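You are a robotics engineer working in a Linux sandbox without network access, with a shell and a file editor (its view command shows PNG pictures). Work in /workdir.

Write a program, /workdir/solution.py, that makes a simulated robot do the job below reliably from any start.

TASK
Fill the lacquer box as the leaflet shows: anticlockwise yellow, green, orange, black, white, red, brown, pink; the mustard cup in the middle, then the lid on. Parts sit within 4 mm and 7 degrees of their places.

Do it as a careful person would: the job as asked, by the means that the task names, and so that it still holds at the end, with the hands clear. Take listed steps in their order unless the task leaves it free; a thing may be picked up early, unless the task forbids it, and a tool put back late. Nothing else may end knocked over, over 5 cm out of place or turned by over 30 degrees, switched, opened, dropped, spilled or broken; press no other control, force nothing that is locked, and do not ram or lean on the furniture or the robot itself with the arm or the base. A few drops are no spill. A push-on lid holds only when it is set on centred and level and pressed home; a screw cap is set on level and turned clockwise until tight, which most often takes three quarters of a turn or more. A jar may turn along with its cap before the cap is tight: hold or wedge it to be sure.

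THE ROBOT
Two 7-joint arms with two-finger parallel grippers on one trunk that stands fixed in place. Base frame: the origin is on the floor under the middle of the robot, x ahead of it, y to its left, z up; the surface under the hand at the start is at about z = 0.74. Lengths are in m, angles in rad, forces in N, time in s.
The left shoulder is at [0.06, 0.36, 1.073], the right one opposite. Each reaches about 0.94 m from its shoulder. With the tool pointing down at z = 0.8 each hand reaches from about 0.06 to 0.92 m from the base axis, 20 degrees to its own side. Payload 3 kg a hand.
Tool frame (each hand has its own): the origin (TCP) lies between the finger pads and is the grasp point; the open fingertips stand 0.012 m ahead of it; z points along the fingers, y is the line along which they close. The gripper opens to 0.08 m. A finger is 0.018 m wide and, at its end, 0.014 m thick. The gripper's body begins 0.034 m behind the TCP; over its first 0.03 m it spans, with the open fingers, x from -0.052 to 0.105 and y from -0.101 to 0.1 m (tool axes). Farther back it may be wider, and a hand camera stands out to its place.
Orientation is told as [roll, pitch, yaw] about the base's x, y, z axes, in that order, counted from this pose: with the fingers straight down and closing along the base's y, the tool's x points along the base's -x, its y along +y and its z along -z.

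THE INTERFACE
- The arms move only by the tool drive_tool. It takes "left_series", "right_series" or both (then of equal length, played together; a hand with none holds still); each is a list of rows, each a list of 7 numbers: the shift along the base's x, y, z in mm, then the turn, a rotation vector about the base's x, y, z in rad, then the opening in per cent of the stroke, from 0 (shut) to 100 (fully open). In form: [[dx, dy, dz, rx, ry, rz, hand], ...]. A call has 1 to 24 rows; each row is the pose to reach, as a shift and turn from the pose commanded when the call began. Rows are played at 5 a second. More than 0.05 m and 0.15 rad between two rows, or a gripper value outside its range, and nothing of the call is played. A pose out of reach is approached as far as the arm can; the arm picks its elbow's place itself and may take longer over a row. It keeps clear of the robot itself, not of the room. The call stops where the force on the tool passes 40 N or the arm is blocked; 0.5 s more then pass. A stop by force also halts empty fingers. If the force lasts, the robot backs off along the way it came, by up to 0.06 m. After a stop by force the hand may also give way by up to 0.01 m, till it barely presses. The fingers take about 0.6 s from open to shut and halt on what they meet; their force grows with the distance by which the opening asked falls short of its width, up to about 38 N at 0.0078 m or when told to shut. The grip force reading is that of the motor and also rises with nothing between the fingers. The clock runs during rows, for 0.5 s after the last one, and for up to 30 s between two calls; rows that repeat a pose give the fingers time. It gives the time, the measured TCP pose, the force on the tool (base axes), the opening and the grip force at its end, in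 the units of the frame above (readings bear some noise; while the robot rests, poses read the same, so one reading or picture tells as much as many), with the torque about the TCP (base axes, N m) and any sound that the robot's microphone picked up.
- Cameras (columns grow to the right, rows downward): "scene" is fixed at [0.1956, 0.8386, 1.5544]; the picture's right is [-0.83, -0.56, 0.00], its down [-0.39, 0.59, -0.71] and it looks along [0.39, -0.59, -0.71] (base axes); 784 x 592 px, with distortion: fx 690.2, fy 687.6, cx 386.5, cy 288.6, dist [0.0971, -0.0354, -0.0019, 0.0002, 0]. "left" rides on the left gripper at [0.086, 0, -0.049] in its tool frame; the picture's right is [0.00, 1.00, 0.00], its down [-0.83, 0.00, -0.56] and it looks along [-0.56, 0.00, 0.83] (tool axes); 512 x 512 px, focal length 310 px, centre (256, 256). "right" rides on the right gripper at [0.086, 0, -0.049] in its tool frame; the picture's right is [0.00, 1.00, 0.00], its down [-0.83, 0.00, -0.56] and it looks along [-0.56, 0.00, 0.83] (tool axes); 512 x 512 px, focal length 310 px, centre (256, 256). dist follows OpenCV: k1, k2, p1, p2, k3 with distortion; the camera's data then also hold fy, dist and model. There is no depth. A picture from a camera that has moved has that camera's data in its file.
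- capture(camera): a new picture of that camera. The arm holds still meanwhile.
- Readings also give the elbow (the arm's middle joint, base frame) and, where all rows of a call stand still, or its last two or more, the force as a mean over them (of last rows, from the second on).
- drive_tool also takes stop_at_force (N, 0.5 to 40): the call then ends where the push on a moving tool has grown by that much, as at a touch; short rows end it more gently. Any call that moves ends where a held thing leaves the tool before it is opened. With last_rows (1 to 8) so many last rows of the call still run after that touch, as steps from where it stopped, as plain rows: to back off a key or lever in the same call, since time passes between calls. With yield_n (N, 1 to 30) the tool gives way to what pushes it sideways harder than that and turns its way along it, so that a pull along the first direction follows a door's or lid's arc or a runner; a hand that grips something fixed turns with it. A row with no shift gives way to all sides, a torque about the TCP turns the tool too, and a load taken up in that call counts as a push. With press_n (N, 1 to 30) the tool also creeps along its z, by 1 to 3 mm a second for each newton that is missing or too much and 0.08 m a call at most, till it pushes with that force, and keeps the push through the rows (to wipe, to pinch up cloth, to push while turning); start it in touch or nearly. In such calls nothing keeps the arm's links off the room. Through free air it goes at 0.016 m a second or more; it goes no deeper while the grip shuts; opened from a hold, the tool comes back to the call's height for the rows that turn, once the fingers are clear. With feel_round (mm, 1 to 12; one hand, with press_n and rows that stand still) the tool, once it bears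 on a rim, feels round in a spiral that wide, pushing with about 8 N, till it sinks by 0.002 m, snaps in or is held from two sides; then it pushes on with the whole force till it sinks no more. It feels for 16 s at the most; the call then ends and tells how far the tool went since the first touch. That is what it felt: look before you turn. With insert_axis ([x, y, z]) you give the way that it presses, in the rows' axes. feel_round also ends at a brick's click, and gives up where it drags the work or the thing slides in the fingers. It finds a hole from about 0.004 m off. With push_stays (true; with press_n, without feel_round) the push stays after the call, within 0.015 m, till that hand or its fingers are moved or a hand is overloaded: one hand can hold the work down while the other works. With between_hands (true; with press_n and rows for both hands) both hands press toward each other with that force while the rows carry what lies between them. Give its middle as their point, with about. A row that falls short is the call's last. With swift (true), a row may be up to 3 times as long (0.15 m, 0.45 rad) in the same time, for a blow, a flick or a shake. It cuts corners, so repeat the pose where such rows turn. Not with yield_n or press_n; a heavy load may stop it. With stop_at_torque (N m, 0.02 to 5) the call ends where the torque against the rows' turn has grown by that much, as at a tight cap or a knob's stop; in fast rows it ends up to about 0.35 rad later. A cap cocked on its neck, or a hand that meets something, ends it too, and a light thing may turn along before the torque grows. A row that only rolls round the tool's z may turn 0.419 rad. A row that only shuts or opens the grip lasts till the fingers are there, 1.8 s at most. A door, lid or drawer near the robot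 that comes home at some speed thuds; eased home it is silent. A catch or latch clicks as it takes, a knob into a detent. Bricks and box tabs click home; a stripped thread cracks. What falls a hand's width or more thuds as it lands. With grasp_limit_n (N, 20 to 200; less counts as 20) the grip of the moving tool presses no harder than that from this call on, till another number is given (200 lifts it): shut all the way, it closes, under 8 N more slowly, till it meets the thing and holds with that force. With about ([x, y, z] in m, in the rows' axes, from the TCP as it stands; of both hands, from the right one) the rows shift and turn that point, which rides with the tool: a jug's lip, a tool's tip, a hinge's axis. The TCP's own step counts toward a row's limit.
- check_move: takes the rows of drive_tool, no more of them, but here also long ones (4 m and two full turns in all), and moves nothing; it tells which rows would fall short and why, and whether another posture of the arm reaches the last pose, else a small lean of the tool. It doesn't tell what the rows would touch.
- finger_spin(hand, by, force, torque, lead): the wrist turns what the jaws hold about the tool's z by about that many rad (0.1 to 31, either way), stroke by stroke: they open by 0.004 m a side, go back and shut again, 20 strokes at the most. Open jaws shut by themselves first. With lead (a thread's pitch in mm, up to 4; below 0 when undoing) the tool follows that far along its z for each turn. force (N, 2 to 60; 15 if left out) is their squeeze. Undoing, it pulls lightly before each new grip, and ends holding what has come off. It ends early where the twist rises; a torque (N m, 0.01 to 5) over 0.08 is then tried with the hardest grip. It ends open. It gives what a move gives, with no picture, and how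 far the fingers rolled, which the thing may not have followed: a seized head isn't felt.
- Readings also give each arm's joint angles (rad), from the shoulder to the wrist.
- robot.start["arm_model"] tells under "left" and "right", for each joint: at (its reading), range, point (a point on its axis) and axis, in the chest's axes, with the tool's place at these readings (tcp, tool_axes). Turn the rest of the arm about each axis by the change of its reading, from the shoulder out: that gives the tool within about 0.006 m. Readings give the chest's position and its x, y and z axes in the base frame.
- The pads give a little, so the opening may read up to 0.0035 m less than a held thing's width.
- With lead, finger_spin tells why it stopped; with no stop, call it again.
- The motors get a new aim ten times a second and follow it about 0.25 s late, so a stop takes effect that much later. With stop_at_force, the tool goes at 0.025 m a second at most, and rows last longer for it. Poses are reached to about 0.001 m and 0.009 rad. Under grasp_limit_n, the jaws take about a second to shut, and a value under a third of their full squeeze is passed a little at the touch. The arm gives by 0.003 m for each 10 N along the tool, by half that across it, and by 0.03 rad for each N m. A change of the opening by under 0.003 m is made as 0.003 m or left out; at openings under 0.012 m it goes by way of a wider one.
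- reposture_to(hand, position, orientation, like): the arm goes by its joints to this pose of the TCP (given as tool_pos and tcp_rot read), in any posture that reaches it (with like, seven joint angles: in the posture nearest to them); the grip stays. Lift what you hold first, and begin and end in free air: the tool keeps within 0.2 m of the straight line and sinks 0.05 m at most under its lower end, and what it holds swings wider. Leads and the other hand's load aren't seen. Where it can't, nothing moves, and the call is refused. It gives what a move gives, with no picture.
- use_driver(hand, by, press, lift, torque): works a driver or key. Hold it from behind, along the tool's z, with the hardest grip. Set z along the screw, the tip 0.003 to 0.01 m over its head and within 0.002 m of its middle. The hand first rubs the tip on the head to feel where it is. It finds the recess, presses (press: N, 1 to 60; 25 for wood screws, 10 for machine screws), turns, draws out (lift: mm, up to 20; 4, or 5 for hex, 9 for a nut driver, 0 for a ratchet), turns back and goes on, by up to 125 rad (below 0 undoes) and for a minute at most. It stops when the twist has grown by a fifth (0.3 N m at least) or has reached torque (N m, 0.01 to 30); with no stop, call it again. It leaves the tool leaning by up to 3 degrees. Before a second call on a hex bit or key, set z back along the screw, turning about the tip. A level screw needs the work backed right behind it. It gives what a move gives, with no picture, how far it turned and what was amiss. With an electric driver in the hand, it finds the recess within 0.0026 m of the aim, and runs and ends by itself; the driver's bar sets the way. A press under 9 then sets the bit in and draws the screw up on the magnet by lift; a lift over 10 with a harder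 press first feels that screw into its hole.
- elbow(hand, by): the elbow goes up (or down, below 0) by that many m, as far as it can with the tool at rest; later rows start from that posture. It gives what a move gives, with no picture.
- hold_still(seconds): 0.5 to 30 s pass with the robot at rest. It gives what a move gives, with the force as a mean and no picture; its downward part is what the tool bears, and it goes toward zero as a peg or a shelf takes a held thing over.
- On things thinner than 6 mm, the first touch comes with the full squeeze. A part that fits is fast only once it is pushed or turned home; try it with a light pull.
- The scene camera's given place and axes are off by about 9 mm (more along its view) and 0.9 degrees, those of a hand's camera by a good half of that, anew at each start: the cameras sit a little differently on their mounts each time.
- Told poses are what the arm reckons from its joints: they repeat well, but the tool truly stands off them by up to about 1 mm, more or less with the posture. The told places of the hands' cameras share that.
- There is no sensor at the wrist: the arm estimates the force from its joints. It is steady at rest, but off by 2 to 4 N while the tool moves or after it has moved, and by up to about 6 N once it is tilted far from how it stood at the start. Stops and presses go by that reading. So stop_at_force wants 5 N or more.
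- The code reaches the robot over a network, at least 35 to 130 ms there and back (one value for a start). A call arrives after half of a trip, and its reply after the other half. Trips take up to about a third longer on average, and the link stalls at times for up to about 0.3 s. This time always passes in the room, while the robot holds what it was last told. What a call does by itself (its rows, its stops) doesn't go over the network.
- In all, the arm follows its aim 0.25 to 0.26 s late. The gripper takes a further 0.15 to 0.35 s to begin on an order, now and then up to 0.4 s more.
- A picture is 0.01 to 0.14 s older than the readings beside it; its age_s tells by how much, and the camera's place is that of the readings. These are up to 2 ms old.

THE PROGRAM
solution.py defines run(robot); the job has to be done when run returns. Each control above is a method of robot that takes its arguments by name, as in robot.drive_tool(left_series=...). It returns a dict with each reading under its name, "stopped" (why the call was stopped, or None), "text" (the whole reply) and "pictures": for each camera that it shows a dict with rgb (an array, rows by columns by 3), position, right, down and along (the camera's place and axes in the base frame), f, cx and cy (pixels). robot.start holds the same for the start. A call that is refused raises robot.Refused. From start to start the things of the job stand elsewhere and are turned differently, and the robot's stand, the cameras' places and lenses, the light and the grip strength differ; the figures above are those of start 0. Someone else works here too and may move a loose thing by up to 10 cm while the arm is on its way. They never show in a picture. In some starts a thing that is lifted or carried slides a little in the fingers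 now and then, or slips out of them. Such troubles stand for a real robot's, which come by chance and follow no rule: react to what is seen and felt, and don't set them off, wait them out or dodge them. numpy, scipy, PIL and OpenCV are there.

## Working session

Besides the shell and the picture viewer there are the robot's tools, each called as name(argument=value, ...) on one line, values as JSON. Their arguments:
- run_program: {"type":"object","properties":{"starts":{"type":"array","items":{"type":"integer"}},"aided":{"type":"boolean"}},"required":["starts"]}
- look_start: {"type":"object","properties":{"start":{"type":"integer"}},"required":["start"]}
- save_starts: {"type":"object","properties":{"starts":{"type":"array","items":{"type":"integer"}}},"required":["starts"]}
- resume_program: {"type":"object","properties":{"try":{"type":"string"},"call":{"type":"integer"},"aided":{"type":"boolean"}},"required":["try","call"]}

Start 0 reads:
time: 0.0
left_tool_pos: [0.6056, 0.2666, 1.0336]
left_tcp_rot: [0.0, 0.0, -0.002]
left_contact_force: [0.0, 0.0, 0.0]
left_torque: [0.0, 0.0, 0.0]
left_finger_gap: 0.0799
left_grasp_force: 0.1
left_joint angles: [0.091, 0.054, 0.079, 2.101, -0.005, 0.986, 0.171]
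left_elbow: [0.1589, 0.3439, 1.384]
right_tool_pos: [0.6489, -0.1878, 1.0886]
right_tcp_rot: [0.0, 0.0, -0.002]
right_contact_force: [0.0, 0.0, 0.0]
right_torque: [0.0, 0.0, 0.0]
right_finger_gap: 0.0799
right_grasp_force: 0.1
right_joint angles: [0.204, 0.188, 0.087, 1.782, -0.017, 1.173, 0.297]
right_elbow: [0.1949, -0.3251, 1.3679]
chest position: [0.0001, 0.0002, 1.0731]
chest axes: [[1.0, -0.0004, 0.0], [0.0004, 1.0, 0.0], [0.0, 0.0, 1.0]]
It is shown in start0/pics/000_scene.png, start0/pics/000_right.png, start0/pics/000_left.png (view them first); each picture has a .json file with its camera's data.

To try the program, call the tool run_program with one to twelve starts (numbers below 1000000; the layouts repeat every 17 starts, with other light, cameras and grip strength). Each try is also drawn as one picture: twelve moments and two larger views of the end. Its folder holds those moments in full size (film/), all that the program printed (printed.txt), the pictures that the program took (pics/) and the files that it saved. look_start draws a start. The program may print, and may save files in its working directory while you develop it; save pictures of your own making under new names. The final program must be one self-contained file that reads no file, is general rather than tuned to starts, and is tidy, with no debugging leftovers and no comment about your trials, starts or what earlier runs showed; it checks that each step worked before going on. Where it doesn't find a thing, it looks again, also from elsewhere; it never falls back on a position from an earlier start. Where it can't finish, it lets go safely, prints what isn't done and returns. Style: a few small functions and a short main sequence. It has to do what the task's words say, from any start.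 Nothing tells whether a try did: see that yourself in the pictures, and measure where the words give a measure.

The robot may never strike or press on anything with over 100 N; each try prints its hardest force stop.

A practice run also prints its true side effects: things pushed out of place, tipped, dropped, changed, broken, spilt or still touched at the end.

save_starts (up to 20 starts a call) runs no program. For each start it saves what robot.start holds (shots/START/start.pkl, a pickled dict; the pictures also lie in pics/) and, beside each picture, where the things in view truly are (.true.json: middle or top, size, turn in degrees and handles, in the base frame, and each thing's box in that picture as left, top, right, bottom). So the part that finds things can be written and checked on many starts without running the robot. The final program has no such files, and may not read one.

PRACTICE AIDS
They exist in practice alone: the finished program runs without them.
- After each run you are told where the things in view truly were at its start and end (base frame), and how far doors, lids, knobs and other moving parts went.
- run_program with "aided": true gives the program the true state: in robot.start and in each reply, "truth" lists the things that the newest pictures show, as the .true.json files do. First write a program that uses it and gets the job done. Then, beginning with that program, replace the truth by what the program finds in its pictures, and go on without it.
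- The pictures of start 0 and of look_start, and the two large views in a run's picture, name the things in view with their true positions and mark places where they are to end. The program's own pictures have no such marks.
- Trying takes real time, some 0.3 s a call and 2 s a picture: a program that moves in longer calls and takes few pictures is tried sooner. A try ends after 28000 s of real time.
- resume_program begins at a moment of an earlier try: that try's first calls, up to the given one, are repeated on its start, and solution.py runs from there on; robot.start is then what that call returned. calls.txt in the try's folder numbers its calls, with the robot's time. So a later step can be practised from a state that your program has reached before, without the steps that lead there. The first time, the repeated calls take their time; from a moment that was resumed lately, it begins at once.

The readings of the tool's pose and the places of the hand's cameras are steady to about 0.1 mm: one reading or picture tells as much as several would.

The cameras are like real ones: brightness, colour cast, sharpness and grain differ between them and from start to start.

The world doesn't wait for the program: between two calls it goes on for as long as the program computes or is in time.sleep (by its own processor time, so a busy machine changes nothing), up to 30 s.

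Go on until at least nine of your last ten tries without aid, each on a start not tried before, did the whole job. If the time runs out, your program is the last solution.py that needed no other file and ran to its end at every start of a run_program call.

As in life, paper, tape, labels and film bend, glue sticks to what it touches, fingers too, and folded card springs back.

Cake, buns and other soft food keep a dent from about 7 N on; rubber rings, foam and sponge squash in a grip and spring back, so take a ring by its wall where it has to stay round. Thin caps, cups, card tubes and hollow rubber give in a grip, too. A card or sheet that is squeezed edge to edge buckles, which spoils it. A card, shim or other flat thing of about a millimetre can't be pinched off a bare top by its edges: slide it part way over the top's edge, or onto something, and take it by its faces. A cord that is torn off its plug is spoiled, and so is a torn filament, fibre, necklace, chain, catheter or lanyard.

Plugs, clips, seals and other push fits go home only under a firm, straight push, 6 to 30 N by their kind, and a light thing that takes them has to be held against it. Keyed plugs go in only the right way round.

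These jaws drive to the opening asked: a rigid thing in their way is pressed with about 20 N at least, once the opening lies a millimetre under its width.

```bash
cd /workdir; ls -laR . | head -50; for f in start0/pics/*.json; do echo $f; cat $f; echo; done; nproc; free -g; python3 -V
```

```text
.:
total 16
drwxr-xr-x  4 agent agent 4096 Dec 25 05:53 .
drwxr-xr-x 22 root  root  4096 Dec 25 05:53 ..
drwxr-xr-x  2 agent agent 4096 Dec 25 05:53 pics
drwxr-xr-x  3 agent agent 4096 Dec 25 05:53 start0

./pics:
total 8
drwxr-xr-x 2 agent agent 4096 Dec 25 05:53 .
drwxr-xr-x 4 agent agent 4096 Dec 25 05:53 ..

./start0:
total 12
drwxr-xr-x 3 agent agent 4096 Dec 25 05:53 .
drwxr-xr-x 4 agent agent 4096 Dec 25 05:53 ..
drwxr-xr-x 2 agent agent 4096 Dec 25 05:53 pics

./start0/pics:
total 1388
drwxr-xr-x 2 agent agent   4096 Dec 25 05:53 .
drwxr-xr-x 3 agent agent   4096 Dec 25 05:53 ..
-rw-r--r-- 1 agent agent    191 Jan  1  1970 000_left.json
-rw-r--r-- 1 agent agent 377079 Jan  1  1970 000_left.png
-rw-r--r-- 1 agent agent    197 Jan  1  1970 000_right.json
-rw-r--r-- 1 agent agent 375137 Jan  1  1970 000_right.png
-rw-r--r-- 1 agent agent    278 Jan  1  1970 000_scene.json
-rw-r--r-- 1 agent agent 639644 Jan  1  1970 000_scene.png
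start0/pics/000_left.json
{"position": [0.52, 0.2674, 1.0821], "right": [0.0, 1.0, -0.0022], "down": [0.8276, 0.0012, 0.5615], "along": [0.5615, -0.0018, -0.8276], "f": 309.8, "cx": 256.0, "cy": 256.0, "age_s": 0.042}
start0/pics/000_right.json
{"position": [0.5626, -0.1875, 1.137], "right": [-0.0001, 1.0, -0.0014], "down": [0.8275, 0.0008, 0.5615], "along": [0.5615, -0.0011, -0.8275], "f": 309.8, "cx": 256.0, "cy": 256.0, "age_s": 0.039}
start0/pics/000_scene.json
{"position": [0.1956, 0.8386, 1.5544], "right": [-0.8299, -0.5579, 0.0], "down": [-0.3948, 0.5873, -0.7065], "along": [0.3941, -0.5863, -0.7077], "f": 690.2, "cx": 386.5, "cy": 288.6, "fy": 687.6, "dist": [0.0971, -0.0354, -0.0019, 0.0002, 0], "model": "radial", "age_s": 0.074}
2
               total        used        free      shared  buff/cache   available
Mem:               3           0           3           0           0           3
Swap:              0           0           0
Python 3.13.15
```

View /workdir/start0/pics/000_scene.png

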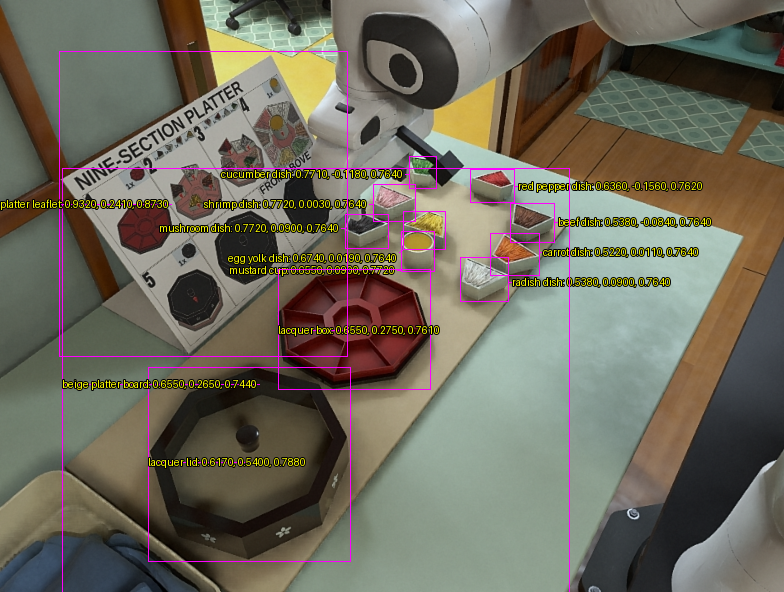

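View /workdir/start0/pics/000_right.png

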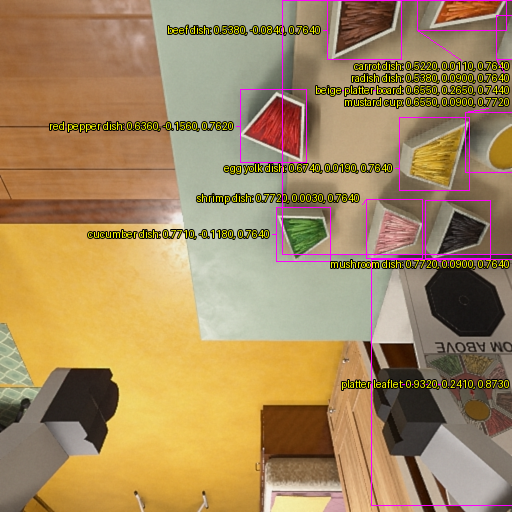

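View /workdir/start0/pics/000_left.png

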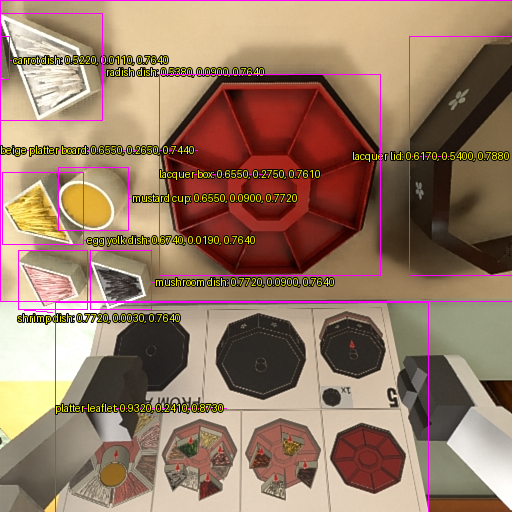

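save_starts(starts=[0,1,2,3,4,5,6,7,8,9,10,11,12,13,14,15,16])

```text
shots/0: start.pkl, pics/000_scene.true.json, pics/000_right.true.json, pics/000_left.true.json
shots/1: start.pkl, pics/000_scene.true.json, pics/000_right.true.json, pics/000_left.true.json
shots/2: start.pkl, pics/000_scene.true.json, pics/000_right.true.json, pics/000_left.true.json
shots/3: start.pkl, pics/000_scene.true.json, pics/000_right.true.json, pics/000_left.true.json
shots/4: start.pkl, pics/000_scene.true.json, pics/000_right.true.json, pics/000_left.true.json
shots/5: start.pkl, pics/000_scene.true.json, pics/000_right.true.json, pics/000_left.true.json
shots/6: start.pkl, pics/000_scene.true.json, pics/000_right.true.json, pics/000_left.true.json
shots/7: start.pkl, pics/000_scene.true.json, pics/000_right.true.json, pics/000_left.true.json
shots/8: start.pkl, pics/000_scene.true.json, pics/000_right.true.json, pics/000_left.true.json
shots/9: start.pkl, pics/000_scene.true.json, pics/000_right.true.json, pics/000_left.true.json
shots/10: start.pkl, pics/000_scene.true.json, pics/000_right.true.json, pics/000_left.true.json
shots/11: start.pkl, pics/000_scene.true.json, pics/000_right.true.json, pics/000_left.true.json
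shots/12: start.pkl, pics/000_scene.true.json, pics/000_right.true.json, pics/000_left.true.json
shots/13: start.pkl, pics/000_scene.true.json, pics/000_right.true.json, pics/000_left.true.json
shots/14: start.pkl, pics/000_scene.true.json, pics/000_right.true.json, pics/000_left.true.json
shots/15: start.pkl, pics/000_scene.true.json, pics/000_right.true.json, pics/000_left.true.json
shots/16: start.pkl, pics/000_scene.true.json, pics/000_right.true.json, pics/000_left.true.json
```

```bash
cd /workdir; ls -R shots/0; for f in shots/0/pics/*.true.json; do echo $f; cat $f; echo; done; python3 -c "
import pickle
s=pickle.load(open('shots/0/start.pkl','rb'))
for k,v in s.items():
    if k=='pictures':
        for c,p in v.items(): print(c,{a:(b.shape if hasattr(b,'shape') and a=='rgb' else b) for a,b in p.items()})
    else: print(k,repr(v))
"; pip list 2>/dev/null
```

```text
shots/0:
pics
start.pkl

shots/0/pics:
000_left.json
000_left.png
000_left.true.json
000_right.json
000_right.png
000_right.true.json
000_scene.json
000_scene.png
000_scene.true.json
shots/0/pics/000_left.true.json
{"time_s": 0.0, "things": [{"name": "egg yolk dish", "centre": [0.674, 0.019, 0.764], "size": [0.077, 0.055, 0.03], "yaw": -174.0, "tilt": 0, "foot_top_z": [0.749, 0.779], "box": [2, 172, 83, 244]}, {"name": "cucumber dish", "centre": [0.771, -0.118, 0.764], "size": [0.077, 0.055, 0.03], "yaw": 21.0, "tilt": 0, "foot_top_z": [0.749, 0.779]}, {"name": "carrot dish", "centre": [0.522, 0.011, 0.764], "size": [0.077, 0.055, 0.03], "yaw": -14.0, "tilt": 0, "foot_top_z": [0.749, 0.779], "box": [0, 36, 9, 79]}, {"name": "mushroom dish", "centre": [0.772, 0.09, 0.764], "size": [0.077, 0.055, 0.03], "yaw": 0.0, "tilt": 0, "foot_top_z": [0.749, 0.779], "box": [90, 250, 151, 309]}, {"name": "radish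 dish", "centre": [0.538, 0.09, 0.764], "size": [0.077, 0.055, 0.03], "yaw": 0.0, "tilt": 0, "foot_top_z": [0.749, 0.779], "box": [0, 13, 102, 120]}, {"name": "red pepper dish", "centre": [0.636, -0.156, 0.762], "size": [0.077, 0.055, 0.03], "yaw": 70.0, "tilt": 11, "foot_top_z": [0.739, 0.785]}, {"name": "beef dish", "centre": [0.538, -0.084, 0.764], "size": [0.077, 0.055, 0.03], "yaw": 0.0, "tilt": 0, "foot_top_z": [0.749, 0.779]}, {"name": "shrimp dish", "centre": [0.772, 0.003, 0.764], "size": [0.077, 0.055, 0.03], "yaw": 0.0, "tilt": 0, "foot_top_z": [0.749, 0.779], "box": [18, 250, 87, 309]}, {"name": "mustard cup", "centre": [0.655, 0.09, 0.772], "size": [0.054, 0.054, 0.046], "yaw": -90.0, "tilt": 0, "foot_top_z": [0.749, 0.795], "box": [58, 167, 128, 230]}, {"name": "lacquer lid", "centre": [0.617, 0.54, 0.788], "size": [0.224, 0.224, 0.078], "yaw": -74.0, "tilt": 0, "foot_top_z": [0.749, 0.827], "box": [409, 36, 512, 275]}, {"name": "lacquer box", "centre": [0.655, 0.275, 0.761], "size": [0.224, 0.224, 0.024], "yaw": -90.0, "tilt": 0, "foot_top_z": [0.749, 0.773], "box": [159, 74, 380, 275]}, {"name": "beige platter board", "centre": [0.655, 0.265, 0.744], "size": [0.82, 0.34, 0.009], "yaw": -90.0, "tilt": 0, "foot_top_z": [0.74, 0.749], "box": [0, 0, 512, 301]}, {"name": "platter leaflet", "centre": [0.932, 0.241, 0.873], "size": [0.42, 0.193, 0.265], "yaw": -89.0, "tilt": 0, "foot_top_z": [0.74, 1.005], "box": [55, 302, 428, 512]}]}
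shots/0/pics/000_right.true.json
{"time_s": 0.0, "things": [{"name": "egg yolk dish", "centre": [0.674, 0.019, 0.764], "size": [0.077, 0.055, 0.03], "yaw": -174.0, "tilt": 0, "foot_top_z": [0.749, 0.779], "box": [399, 117, 469, 190]}, {"name": "cucumber dish", "centre": [0.771, -0.118, 0.764], "size": [0.077, 0.055, 0.03], "yaw": 21.0, "tilt": 0, "foot_top_z": [0.749, 0.779], "box": [276, 207, 330, 261]}, {"name": "carrot dish", "centre": [0.522, 0.011, 0.764], "size": [0.077, 0.055, 0.03], "yaw": -14.0, "tilt": 0, "foot_top_z": [0.749, 0.779], "box": [417, 0, 506, 30]}, {"name": "mushroom dish", "centre": [0.772, 0.09, 0.764], "size": [0.077, 0.055, 0.03], "yaw": 0.0, "tilt": 0, "foot_top_z": [0.749, 0.779], "box": [425, 200, 490, 258]}, {"name": "radish dish", "centre": [0.538, 0.09, 0.764], "size": [0.077, 0.055, 0.03], "yaw": 0.0, "tilt": 0, "foot_top_z": [0.749, 0.779], "box": [496, 15, 512, 59]}, {"name": "red pepper dish", "centre": [0.636, -0.156, 0.762], "size": [0.077, 0.055, 0.03], "yaw": 70.0, "tilt": 11, "foot_top_z": [0.739, 0.785], "box": [240, 89, 306, 162]}, {"name": "beef dish", "centre": [0.538, -0.084, 0.764], "size": [0.077, 0.055, 0.03], "yaw": 0.0, "tilt": 0, "foot_top_z": [0.749, 0.779], "box": [327, 0, 401, 59]}, {"name": "shrimp dish", "centre": [0.772, 0.003, 0.764], "size": [0.077, 0.055, 0.03], "yaw": 0.0, "tilt": 0, "foot_top_z": [0.749, 0.779], "box": [366, 199, 422, 258]}, {"name": "mustard cup", "centre": [0.655, 0.09, 0.772], "size": [0.054, 0.054, 0.046], "yaw": -90.0, "tilt": 0, "foot_top_z": [0.749, 0.795], "box": [465, 112, 512, 172]}, {"name": "lacquer lid", "centre": [0.617, 0.54, 0.788], "size": [0.224, 0.224, 0.078], "yaw": -74.0, "tilt": 0, "foot_top_z": [0.749, 0.827]}, {"name": "lacquer box", "centre": [0.655, 0.275, 0.761], "size":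 [0.224, 0.224, 0.024], "yaw": -90.0, "tilt": 0, "foot_top_z": [0.749, 0.773]}, {"name": "beige platter board", "centre": [0.655, 0.265, 0.744], "size": [0.82, 0.34, 0.009], "yaw": -90.0, "tilt": 0, "foot_top_z": [0.74, 0.749], "box": [282, 0, 512, 254]}, {"name": "platter leaflet", "centre": [0.932, 0.241, 0.873], "size": [0.42, 0.193, 0.265], "yaw": -89.0, "tilt": 0, "foot_top_z": [0.74, 1.005], "box": [371, 259, 512, 505]}]}
shots/0/pics/000_scene.true.json
{"time_s": 0.0, "things": [{"name": "egg yolk dish", "centre": [0.674, 0.019, 0.764], "size": [0.077, 0.055, 0.03], "yaw": -174.0, "tilt": 0, "foot_top_z": [0.749, 0.779], "box": [403, 211, 445, 249]}, {"name": "cucumber dish", "centre": [0.771, -0.118, 0.764], "size": [0.077, 0.055, 0.03], "yaw": 21.0, "tilt": 0, "foot_top_z": [0.749, 0.779], "box": [409, 156, 436, 188]}, {"name": "carrot dish", "centre": [0.522, 0.011, 0.764], "size": [0.077, 0.055, 0.03], "yaw": -14.0, "tilt": 0, "foot_top_z": [0.749, 0.779], "box": [490, 233, 539, 275]}, {"name": "mushroom dish", "centre": [0.772, 0.09, 0.764], "size": [0.077, 0.055, 0.03], "yaw": 0.0, "tilt": 0, "foot_top_z": [0.749, 0.779], "box": [345, 214, 388, 248]}, {"name": "radish dish", "centre": [0.538, 0.09, 0.764], "size": [0.077, 0.055, 0.03], "yaw": 0.0, "tilt": 0, "foot_top_z": [0.749, 0.779], "box": [460, 257, 508, 301]}, {"name": "red pepper dish", "centre": [0.636, -0.156, 0.762], "size": [0.077, 0.055, 0.03], "yaw": 70.0, "tilt": 11, "foot_top_z": [0.739, 0.785], "box": [470, 169, 514, 202]}, {"name": "beef dish", "centre": [0.538, -0.084, 0.764], "size": [0.077, 0.055, 0.03], "yaw": 0.0, "tilt": 0, "foot_top_z": [0.749, 0.779], "box": [510, 203, 554, 242]}, {"name": "shrimp dish", "centre": [0.772, 0.003, 0.764], "size": [0.077, 0.055, 0.03], "yaw": 0.0, "tilt":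 0, "foot_top_z": [0.749, 0.779], "box": [373, 184, 415, 221]}, {"name": "mustard cup", "centre": [0.655, 0.09, 0.772], "size": [0.054, 0.054, 0.046], "yaw": -90.0, "tilt": 0, "foot_top_z": [0.749, 0.795], "box": [401, 231, 434, 271]}, {"name": "lacquer lid", "centre": [0.617, 0.54, 0.788], "size": [0.224, 0.224, 0.078], "yaw": -74.0, "tilt": 0, "foot_top_z": [0.749, 0.827], "box": [148, 367, 350, 561]}, {"name": "lacquer box", "centre": [0.655, 0.275, 0.761], "size": [0.224, 0.224, 0.024], "yaw": -90.0, "tilt": 0, "foot_top_z": [0.749, 0.773], "box": [278, 269, 430, 389]}, {"name": "beige platter board", "centre": [0.655, 0.265, 0.744], "size": [0.82, 0.34, 0.009], "yaw": -90.0, "tilt": 0, "foot_top_z": [0.74, 0.749], "box": [62, 168, 569, 598]}, {"name": "platter leaflet", "centre": [0.932, 0.241, 0.873], "size": [0.42, 0.193, 0.265], "yaw": -89.0, "tilt": 0, "foot_top_z": [0.74, 1.005], "box": [59, 51, 347, 356]}]}
stopped None
text 'time: 0.0\nleft_tool_pos: [0.6056, 0.2666, 1.0336]\nleft_tcp_rot: [0.0, 0.0, -0.002]\nleft_contact_force: [0.0, 0.0, 0.0]\nleft_torque: [0.0, 0.0, 0.0]\nleft_finger_gap: 0.0799\nleft_grasp_force: 0.1\nleft_joint angles: [0.091, 0.054, 0.079, 2.101, -0.005, 0.986, 0.171]\nleft_elbow: [0.1589, 0.3439, 1.384]\nright_tool_pos: [0.6489, -0.1878, 1.0886]\nright_tcp_rot: [0.0, 0.0, -0.002]\nright_contact_force: [0.0, 0.0, 0.0]\nright_torque: [0.0, 0.0, 0.0]\nright_finger_gap: 0.0799\nright_grasp_force: 0.1\nright_joint angles: [0.204, 0.188, 0.087, 1.782, -0.017, 1.173, 0.297]\nright_elbow: [0.1949, -0.3251, 1.3679]\nchest position: [0.0001, 0.0002, 1.0731]\nchest axes: [[1.0, -0.0004, 0.0], [0.0004, 1.0, 0.0], [0.0, 0.0, 1.0]]'
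time 0.0
left_tool_pos [0.6056, 0.2666, 1.0336]
left_tcp_rot [0.0, 0.0, -0.002]
left_contact_force [0.0, 0.0, 0.0]
left_torque [0.0, 0.0, 0.0]
left_finger_gap 0.0799
left_grasp_force 0.1
left_joint angles [0.091, 0.054, 0.079, 2.101, -0.005, 0.986, 0.171]
left_elbow [0.1589, 0.3439, 1.384]
right_tool_pos [0.6489, -0.1878, 1.0886]
right_tcp_rot [0.0, 0.0, -0.002]
right_contact_force [0.0, 0.0, 0.0]
right_torque [0.0, 0.0, 0.0]
right_finger_gap 0.0799
right_grasp_force 0.1
right_joint angles [0.204, 0.188, 0.087, 1.782, -0.017, 1.173, 0.297]
right_elbow [0.1949, -0.3251, 1.3679]
chest position [0.0001, 0.0002, 1.0731]
chest axes [[1.0, -0.0004, 0.0], [0.0004, 1.0, 0.0], [0.0, 0.0, 1.0]]
scene {'position': array([0.1956, 0.8386, 1.5544]), 'right': array([-0.8299, -0.5579,  0.    ]), 'down': array([-0.3948,  0.5873, -0.7065]), 'along': array([ 0.3941, -0.5863, -0.7077]), 'f': 690.2, 'cx': 386.5, 'cy': 288.6, 'fy': 687.6, 'dist': array([ 0.0971, -0.0354, -0.0019,  0.0002,  0.    ]), 'model': 'radial', 'age_s': 0.074, 'rgb': (592, 784, 3)}
right {'position': array([ 0.5626, -0.1875,  1.137 ]), 'right': array([-1.0e-04,  1.0e+00, -1.4e-03]), 'down': array([8.275e-01, 8.000e-04, 5.615e-01]), 'along': array([ 0.5615, -0.0011, -0.8275]), 'f': 309.8, 'cx': 256.0, 'cy': 256.0, 'age_s': 0.039, 'rgb': (512, 512, 3)}
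left {'position': array([0.52  , 0.2674, 1.0821]), 'right': array([ 0.    ,  1.    , -0.0022]), 'down': array([0.8276, 0.0012, 0.5615]), 'along': array([ 0.5615, -0.0018, -0.8276]), 'f': 309.8, 'cx': 256.0, 'cy': 256.0, 'age_s': 0.042, 'rgb': (512, 512, 3)}
arm_model {'left': {'at': [0.09076, 0.05463, 0.07906, 2.1012, -0.00454, 0.98576, 0.17174], 'range': [[-2.86234, 2.86234], [-1.72788, 1.72788], [-2.86234, 2.86234], [0.10472, 3.03687], [-2.86234, 2.86234], [-0.57596, 3.12414], [-3.64774, 2.07694]], 'point': [[0.06, 0.36, 0.0], [0.06, 0.36, 0.0], [0.0772, 0.3584, 0.3155], [0.1584, 0.3445, 0.311], [0.5187, 0.2821, 0.1678], [0.5187, 0.2821, 0.1678], [0.6054, 0.2669, 0.0608]], 'axis': [[0.0, 0.0, -1.0], [0.0907, 0.9959, 0.0], [-0.0544, 0.005, -0.9985], [0.169, 0.9856, -0.0043], [-0.8214, 0.1433, 0.5521], [0.1714, 0.9852, -0.0006], [0.0, 0.0006, 1.0]], 'slides': [False, False, False, False, False, False, False], 'tcp': [0.6054, 0.2669, -0.0392], 'tool_axes': [[-1.0, 0.0006, 0.0], [0.0006, 1.0, -0.0006], [0.0, -0.0006, -1.0]]}, 'right': {'at': [0.20368, 0.18762, 0.08779, 1.78111, -0.0178, 1.17356, 0.2974], 'range': [[-2.86234, 2.86234], [-1.72788, 1.72788], [-2.86234, 2.86234], [0.10472, 3.03687], [-2.86234, 2.86234], [-0.57596, 3.12414], [-3.64774, 2.07694]], 'point': [[0.06, -0.36, 0.0], [0.06, -0.36, 0.0], [0.1177, -0.3481, 0.3105], [0.1953, -0.3247, 0.2951], [0.5649, -0.2132, 0.2226], [0.5649, -0.2132, 0.2226], [0.6491, -0.1874, 0.1156]], 'axis': [[0.0, 0.0, 1.0], [-0.2022, 0.9793, 0.0], [0.1827, 0.0377, 0.9824], [-0.2858, 0.9581, 0.0164], [0.8818, 0.2697, -0.3869], [-0.2925, 0.9563, -0.0001], [0.0001, -0.0001, -1.0]], 'slides': [False, False, False, False, False, False, False], 'tcp': [0.6491, -0.1874, 0.0156], 'tool_axes': [[-1.0, 0.0006, -0.0001], [0.0006, 1.0, -0.0001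], [0.0001, -0.0001, -1.0]]}}
```

View /workdir/shots/0/pics/000_scene.png

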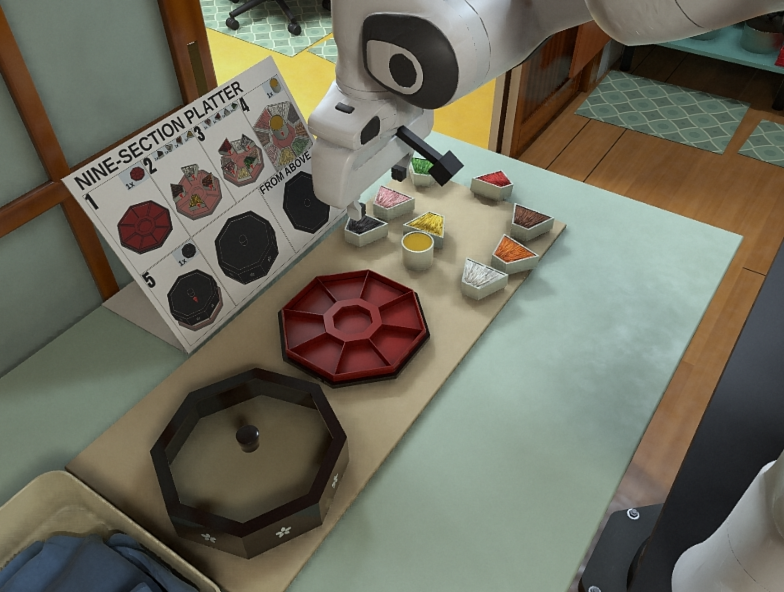

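```bash
cd /workdir; python3 -c "
import json,pickle
from PIL import Image
for s in range(17):
    t=json.load(open(f'shots/{s}/pics/000_scene.true.json'))
    st=pickle.load(open(f'shots/{s}/start.pkl','rb'))
    print('== start',s, 'L',st['left_tool_pos'],'R',st['right_tool_pos'], 'scene',st['pictures']['scene']['position'], st['pictures']['scene']['rgb'].shape, round(st['pictures']['scene']['f']), st['pictures']['left']['f'], st['chest position'])
    for th in t['things']:
        print('   %-20s'%th['name'],th['centre'],th['size'],th['yaw'],th['tilt'] or '', '' if 'box' in th else 'NOBOX')
" > layouts.txt; head -90 layouts.txt; python3 -c "
from PIL import Image
for k,rng in enumerate([range(1,7),range(7,13),range(13,17)]):
    W=Image.new('RGB',(784*3//1,592*2))
    for i,s in enumerate(rng):
        im=Image.open(f'shots/{s}/pics/000_scene.png').resize((784,592))
        W.paste(im,((i%3)*784,(i//3)*592))
    W.resize((1960,987)).save(f'pics/m{k}.png')
"
```

```text
== start 0 L [0.6056, 0.2666, 1.0336] R [0.6489, -0.1878, 1.0886] scene [0.1956 0.8386 1.5544] (592, 784, 3) 690 309.8 [0.0001, 0.0002, 1.0731]
   egg yolk dish        [0.674, 0.019, 0.764] [0.077, 0.055, 0.03] -174.0  
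   cucumber dish        [0.771, -0.118, 0.764] [0.077, 0.055, 0.03] 21.0  
   carrot dish          [0.522, 0.011, 0.764] [0.077, 0.055, 0.03] -14.0  
   mushroom dish        [0.772, 0.09, 0.764] [0.077, 0.055, 0.03] 0.0  
   radish dish          [0.538, 0.09, 0.764] [0.077, 0.055, 0.03] 0.0  
   red pepper dish      [0.636, -0.156, 0.762] [0.077, 0.055, 0.03] 70.0 11 
   beef dish            [0.538, -0.084, 0.764] [0.077, 0.055, 0.03] 0.0  
   shrimp dish          [0.772, 0.003, 0.764] [0.077, 0.055, 0.03] 0.0  
   mustard cup          [0.655, 0.09, 0.772] [0.054, 0.054, 0.046] -90.0  
   lacquer lid          [0.617, 0.54, 0.788] [0.224, 0.224, 0.078] -74.0  
   lacquer box          [0.655, 0.275, 0.761] [0.224, 0.224, 0.024] -90.0  
   beige platter board  [0.655, 0.265, 0.744] [0.82, 0.34, 0.009] -90.0  
   platter leaflet      [0.932, 0.241, 0.873] [0.42, 0.193, 0.265] -89.0  
== start 1 L [0.6654, 0.1799, 0.9954] R [0.5622, -0.3423, 1.0716] scene [0.307  0.9061 1.4114] (592, 784, 3) 696 309.8 [-0.0002, -0.0, 1.073]
   egg yolk dish        [0.708, -0.134, 0.764] [0.077, 0.055, 0.03] -23.0  
   cucumber dish        [0.856, -0.203, 0.764] [0.077, 0.055, 0.03] -115.0  
   carrot dish          [0.551, -0.086, 0.764] [0.077, 0.055, 0.03] -132.0  
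   mushroom dish        [0.822, -0.01, 0.764] [0.077, 0.055, 0.03] 0.0  
   radish dish          [0.48, 0.004, 0.755] [0.077, 0.055, 0.03] 0.0  
   red pepper dish      [0.721, -0.242, 0.764] [0.077, 0.055, 0.03] -154.0  
   beef dish            [0.588, -0.184, 0.764] [0.077, 0.055, 0.03] 0.0  
   shrimp dish          [0.822, -0.097, 0.764] [0.077, 0.055, 0.03] 0.0  
   mustard cup          [0.675, -0.002, 0.772] [0.054, 0.054, 0.046] -112.0  
   lacquer lid          [0.669, 0.453, 0.788] [0.224, 0.224, 0.078] -85.0  
   lacquer box          [0.705, 0.175, 0.761] [0.224, 0.224, 0.024] -90.0  
   beige platter board  [0.705, 0.165, 0.744] [0.82, 0.34, 0.009] -90.0  
   platter leaflet      [0.982, 0.164, 0.873] [0.42, 0.193, 0.265] -90.0  
== start 2 L [0.6211, 0.2906, 1.0522] R [0.586, -0.2265, 1.0058] scene [0.3846 0.2841 1.8768] (592, 784, 3) 692 309.8 [0.0001, 0.0002, 1.0729]
   egg yolk dish        [0.705, 0.003, 0.764] [0.077, 0.055, 0.03] 0.0  
   cucumber dish        [0.854, -0.121, 0.764] [0.077, 0.055, 0.03] -147.0  
   carrot dish          [0.424, -0.012, 0.755] [0.077, 0.055, 0.03] 79.0  
   mushroom dish        [0.805, 0.083, 0.764] [0.077, 0.055, 0.03] -10.0  
   radish dish          [0.509, 0.105, 0.755] [0.077, 0.055, 0.03] -157.0  
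   red pepper dish      [0.717, -0.114, 0.764] [0.077, 0.055, 0.03] -45.0  
   beef dish            [0.588, -0.084, 0.764] [0.077, 0.055, 0.03] 0.0  
   shrimp dish          [0.851, -0.012, 0.764] [0.077, 0.055, 0.03] 107.0  
   mustard cup          [0.705, 0.09, 0.772] [0.054, 0.054, 0.046] -90.0  
   lacquer lid          [0.685, 0.525, 0.788] [0.224, 0.224, 0.078] -84.0  
   lacquer box          [0.705, 0.275, 0.761] [0.224, 0.224, 0.024] -90.0  
   beige platter board  [0.705, 0.265, 0.744] [0.82, 0.34, 0.009] -90.0  
   platter leaflet      [0.978, 0.265, 0.873] [0.42, 0.193, 0.265] -90.0  
== start 3 L [0.5789, 0.262, 1.0745] R [0.4953, -0.2156, 1.0076] scene [0.2007 0.2678 2.2219] (592, 784, 3) 798 309.8 [0.0001, -0.0001, 1.073]
   egg yolk dish        [0.655, -0.047, 0.764] [0.077, 0.055, 0.03] 0.0  
   cucumber dish        [0.838, -0.207, 0.76] [0.077, 0.055, 0.03] -70.0 14 
   carrot dish          [0.542, -0.029, 0.764] [0.077, 0.055, 0.03] -33.0  
   mushroom dish        [0.772, 0.04, 0.764] [0.077, 0.055, 0.03] 0.0  
   radish dish          [0.501, 0.064, 0.764] [0.077, 0.055, 0.03] 7.0  
   red pepper dish      [0.744, -0.183, 0.764] [0.077, 0.055, 0.03] 106.0  
   beef dish            [0.375, -0.014, 0.755] [0.077, 0.055, 0.03] -88.0  
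   shrimp dish          [0.801, -0.051, 0.764] [0.077, 0.055, 0.03] 165.0  
   mustard cup          [0.658, 0.056, 0.772] [0.054, 0.054, 0.046] -63.0  
   lacquer lid          [0.61, 0.49, 0.788] [0.224, 0.224, 0.078] 0.0  
   lacquer box          [0.655, 0.225, 0.761] [0.224, 0.224, 0.024] -90.0  
   beige platter board  [0.655, 0.215, 0.744] [0.82, 0.34, 0.009] -90.0  
   platter leaflet      [0.928, 0.215, 0.873] [0.42, 0.193, 0.265] -90.0  
== start 4 L [0.6047, 0.3508, 1.0057] R [0.5077, -0.1176, 1.0207] scene [ 0.4436 -0.5475  1.4308] (592, 784, 3) 680 309.8 [0.0, 0.0, 1.073]
   egg yolk dish        [0.754, -0.058, 0.764] [0.077, 0.055, 0.03] -33.0  
   cucumber dish        [0.86, -0.156, 0.761] [0.077, 0.055, 0.03] 180.0 17 
   carrot dish          [0.598, -0.098, 0.764] [0.077, 0.055, 0.03] -115.0  
   mushroom dish        [0.847, 0.11, 0.764] [0.077, 0.055, 0.03] 25.0  
   radish dish          [0.638, 0.09, 0.764] [0.077, 0.055, 0.03] 0.0  
   red pepper dish      [0.733, -0.158, 0.762] [0.077, 0.055, 0.03] -94.0 12 
   beef dish            [0.5, 0.05, 0.755] [0.077, 0.055, 0.03] 68.0  
   shrimp dish          [0.872, 0.003, 0.764] [0.077, 0.055, 0.03] 0.0  
   mustard cup          [0.755, 0.09, 0.772] [0.054, 0.054, 0.046] -90.0  
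   lacquer lid          [0.679, 0.532, 0.788] [0.224, 0.224, 0.078] 90.0  
   lacquer box          [0.755, 0.275, 0.761] [0.224, 0.224, 0.024] -90.0  
   beige platter board  [0.755, 0.265, 0.744] [0.82, 0.34, 0.009] -90.0  
== start 5 L [0.5869, 0.1937, 1.0739] R [0.5188, -0.3598, 1.0323] scene [0.2316 0.7671 1.4524] (592, 784, 3) 688 309.8 [0.0001, 0.0002, 1.073]
   egg yolk dish        [0.668, -0.137, 0.764] [0.077, 0.055, 0.03] 178.0  
   cucumber dish        [0.792, -0.26, 0.764] [0.077, 0.055, 0.03] -33.0  
   carrot dish          [0.499, -0.151, 0.764] [0.077, 0.055, 0.03] -100.0  
   mushroom dish        [0.772, -0.06, 0.764] [0.077, 0.055, 0.03] 0.0  
   radish dish          [0.48, -0.017, 0.763] [0.077, 0.055, 0.03] 179.0 15 
   red pepper dish      [0.644, -0.276, 0.764] [0.077, 0.055, 0.03] 31.0  
   beef dish            [0.538, -0.234, 0.764] [0.077, 0.055, 0.03] 0.0  
   shrimp dish          [0.837, -0.153, 0.761] [0.077, 0.055, 0.03] -164.0 15 
   mustard cup          [0.655, -0.06, 0.772] [0.054, 0.054, 0.046] -90.0  
   lacquer lid          [0.655, 0.39, 0.788] [0.224, 0.224, 0.078] -90.0  
   lacquer box          [0.655, 0.125, 0.761] [0.224, 0.224, 0.024] -90.0  
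   beige platter board  [0.655, 0.115, 0.744] [0.82, 0.34, 0.009] -90.0  
   platter leaflet      [0.928, 0.115, 0.873] [0.42, 0.193, 0.265] -90.0  
== start 6 L [0.4775, 0.2808, 1.0423] R [0.5626, -0.1826, 1.0964] scene [0.426  0.8636 1.647 ] (592, 784, 3) 657 309.8 [0.0001, -0.0001, 1.0729]
   egg yolk dish        [0.7, -0.038, 0.764] [0.077, 0.055, 0.03] -81.0  
   cucumber dish        [0.885, -0.148, 0.761] [0.077, 0.055, 0.03] -162.0 19 
   carrot dish          [0.588, 0.003, 0.764] [0.077, 0.055, 0.03] 0.0  
   mushroom dish        [0.822, 0.09, 0.764] [0.077, 0.055, 0.03] 0.0  
   radish dish          [0.429, 0.122, 0.755] [0.077, 0.055, 0.03] -129.0  
   red pepper dish      [0.706, -0.162, 0.761] [0.077, 0.055, 0.03] -165.0 12 
```

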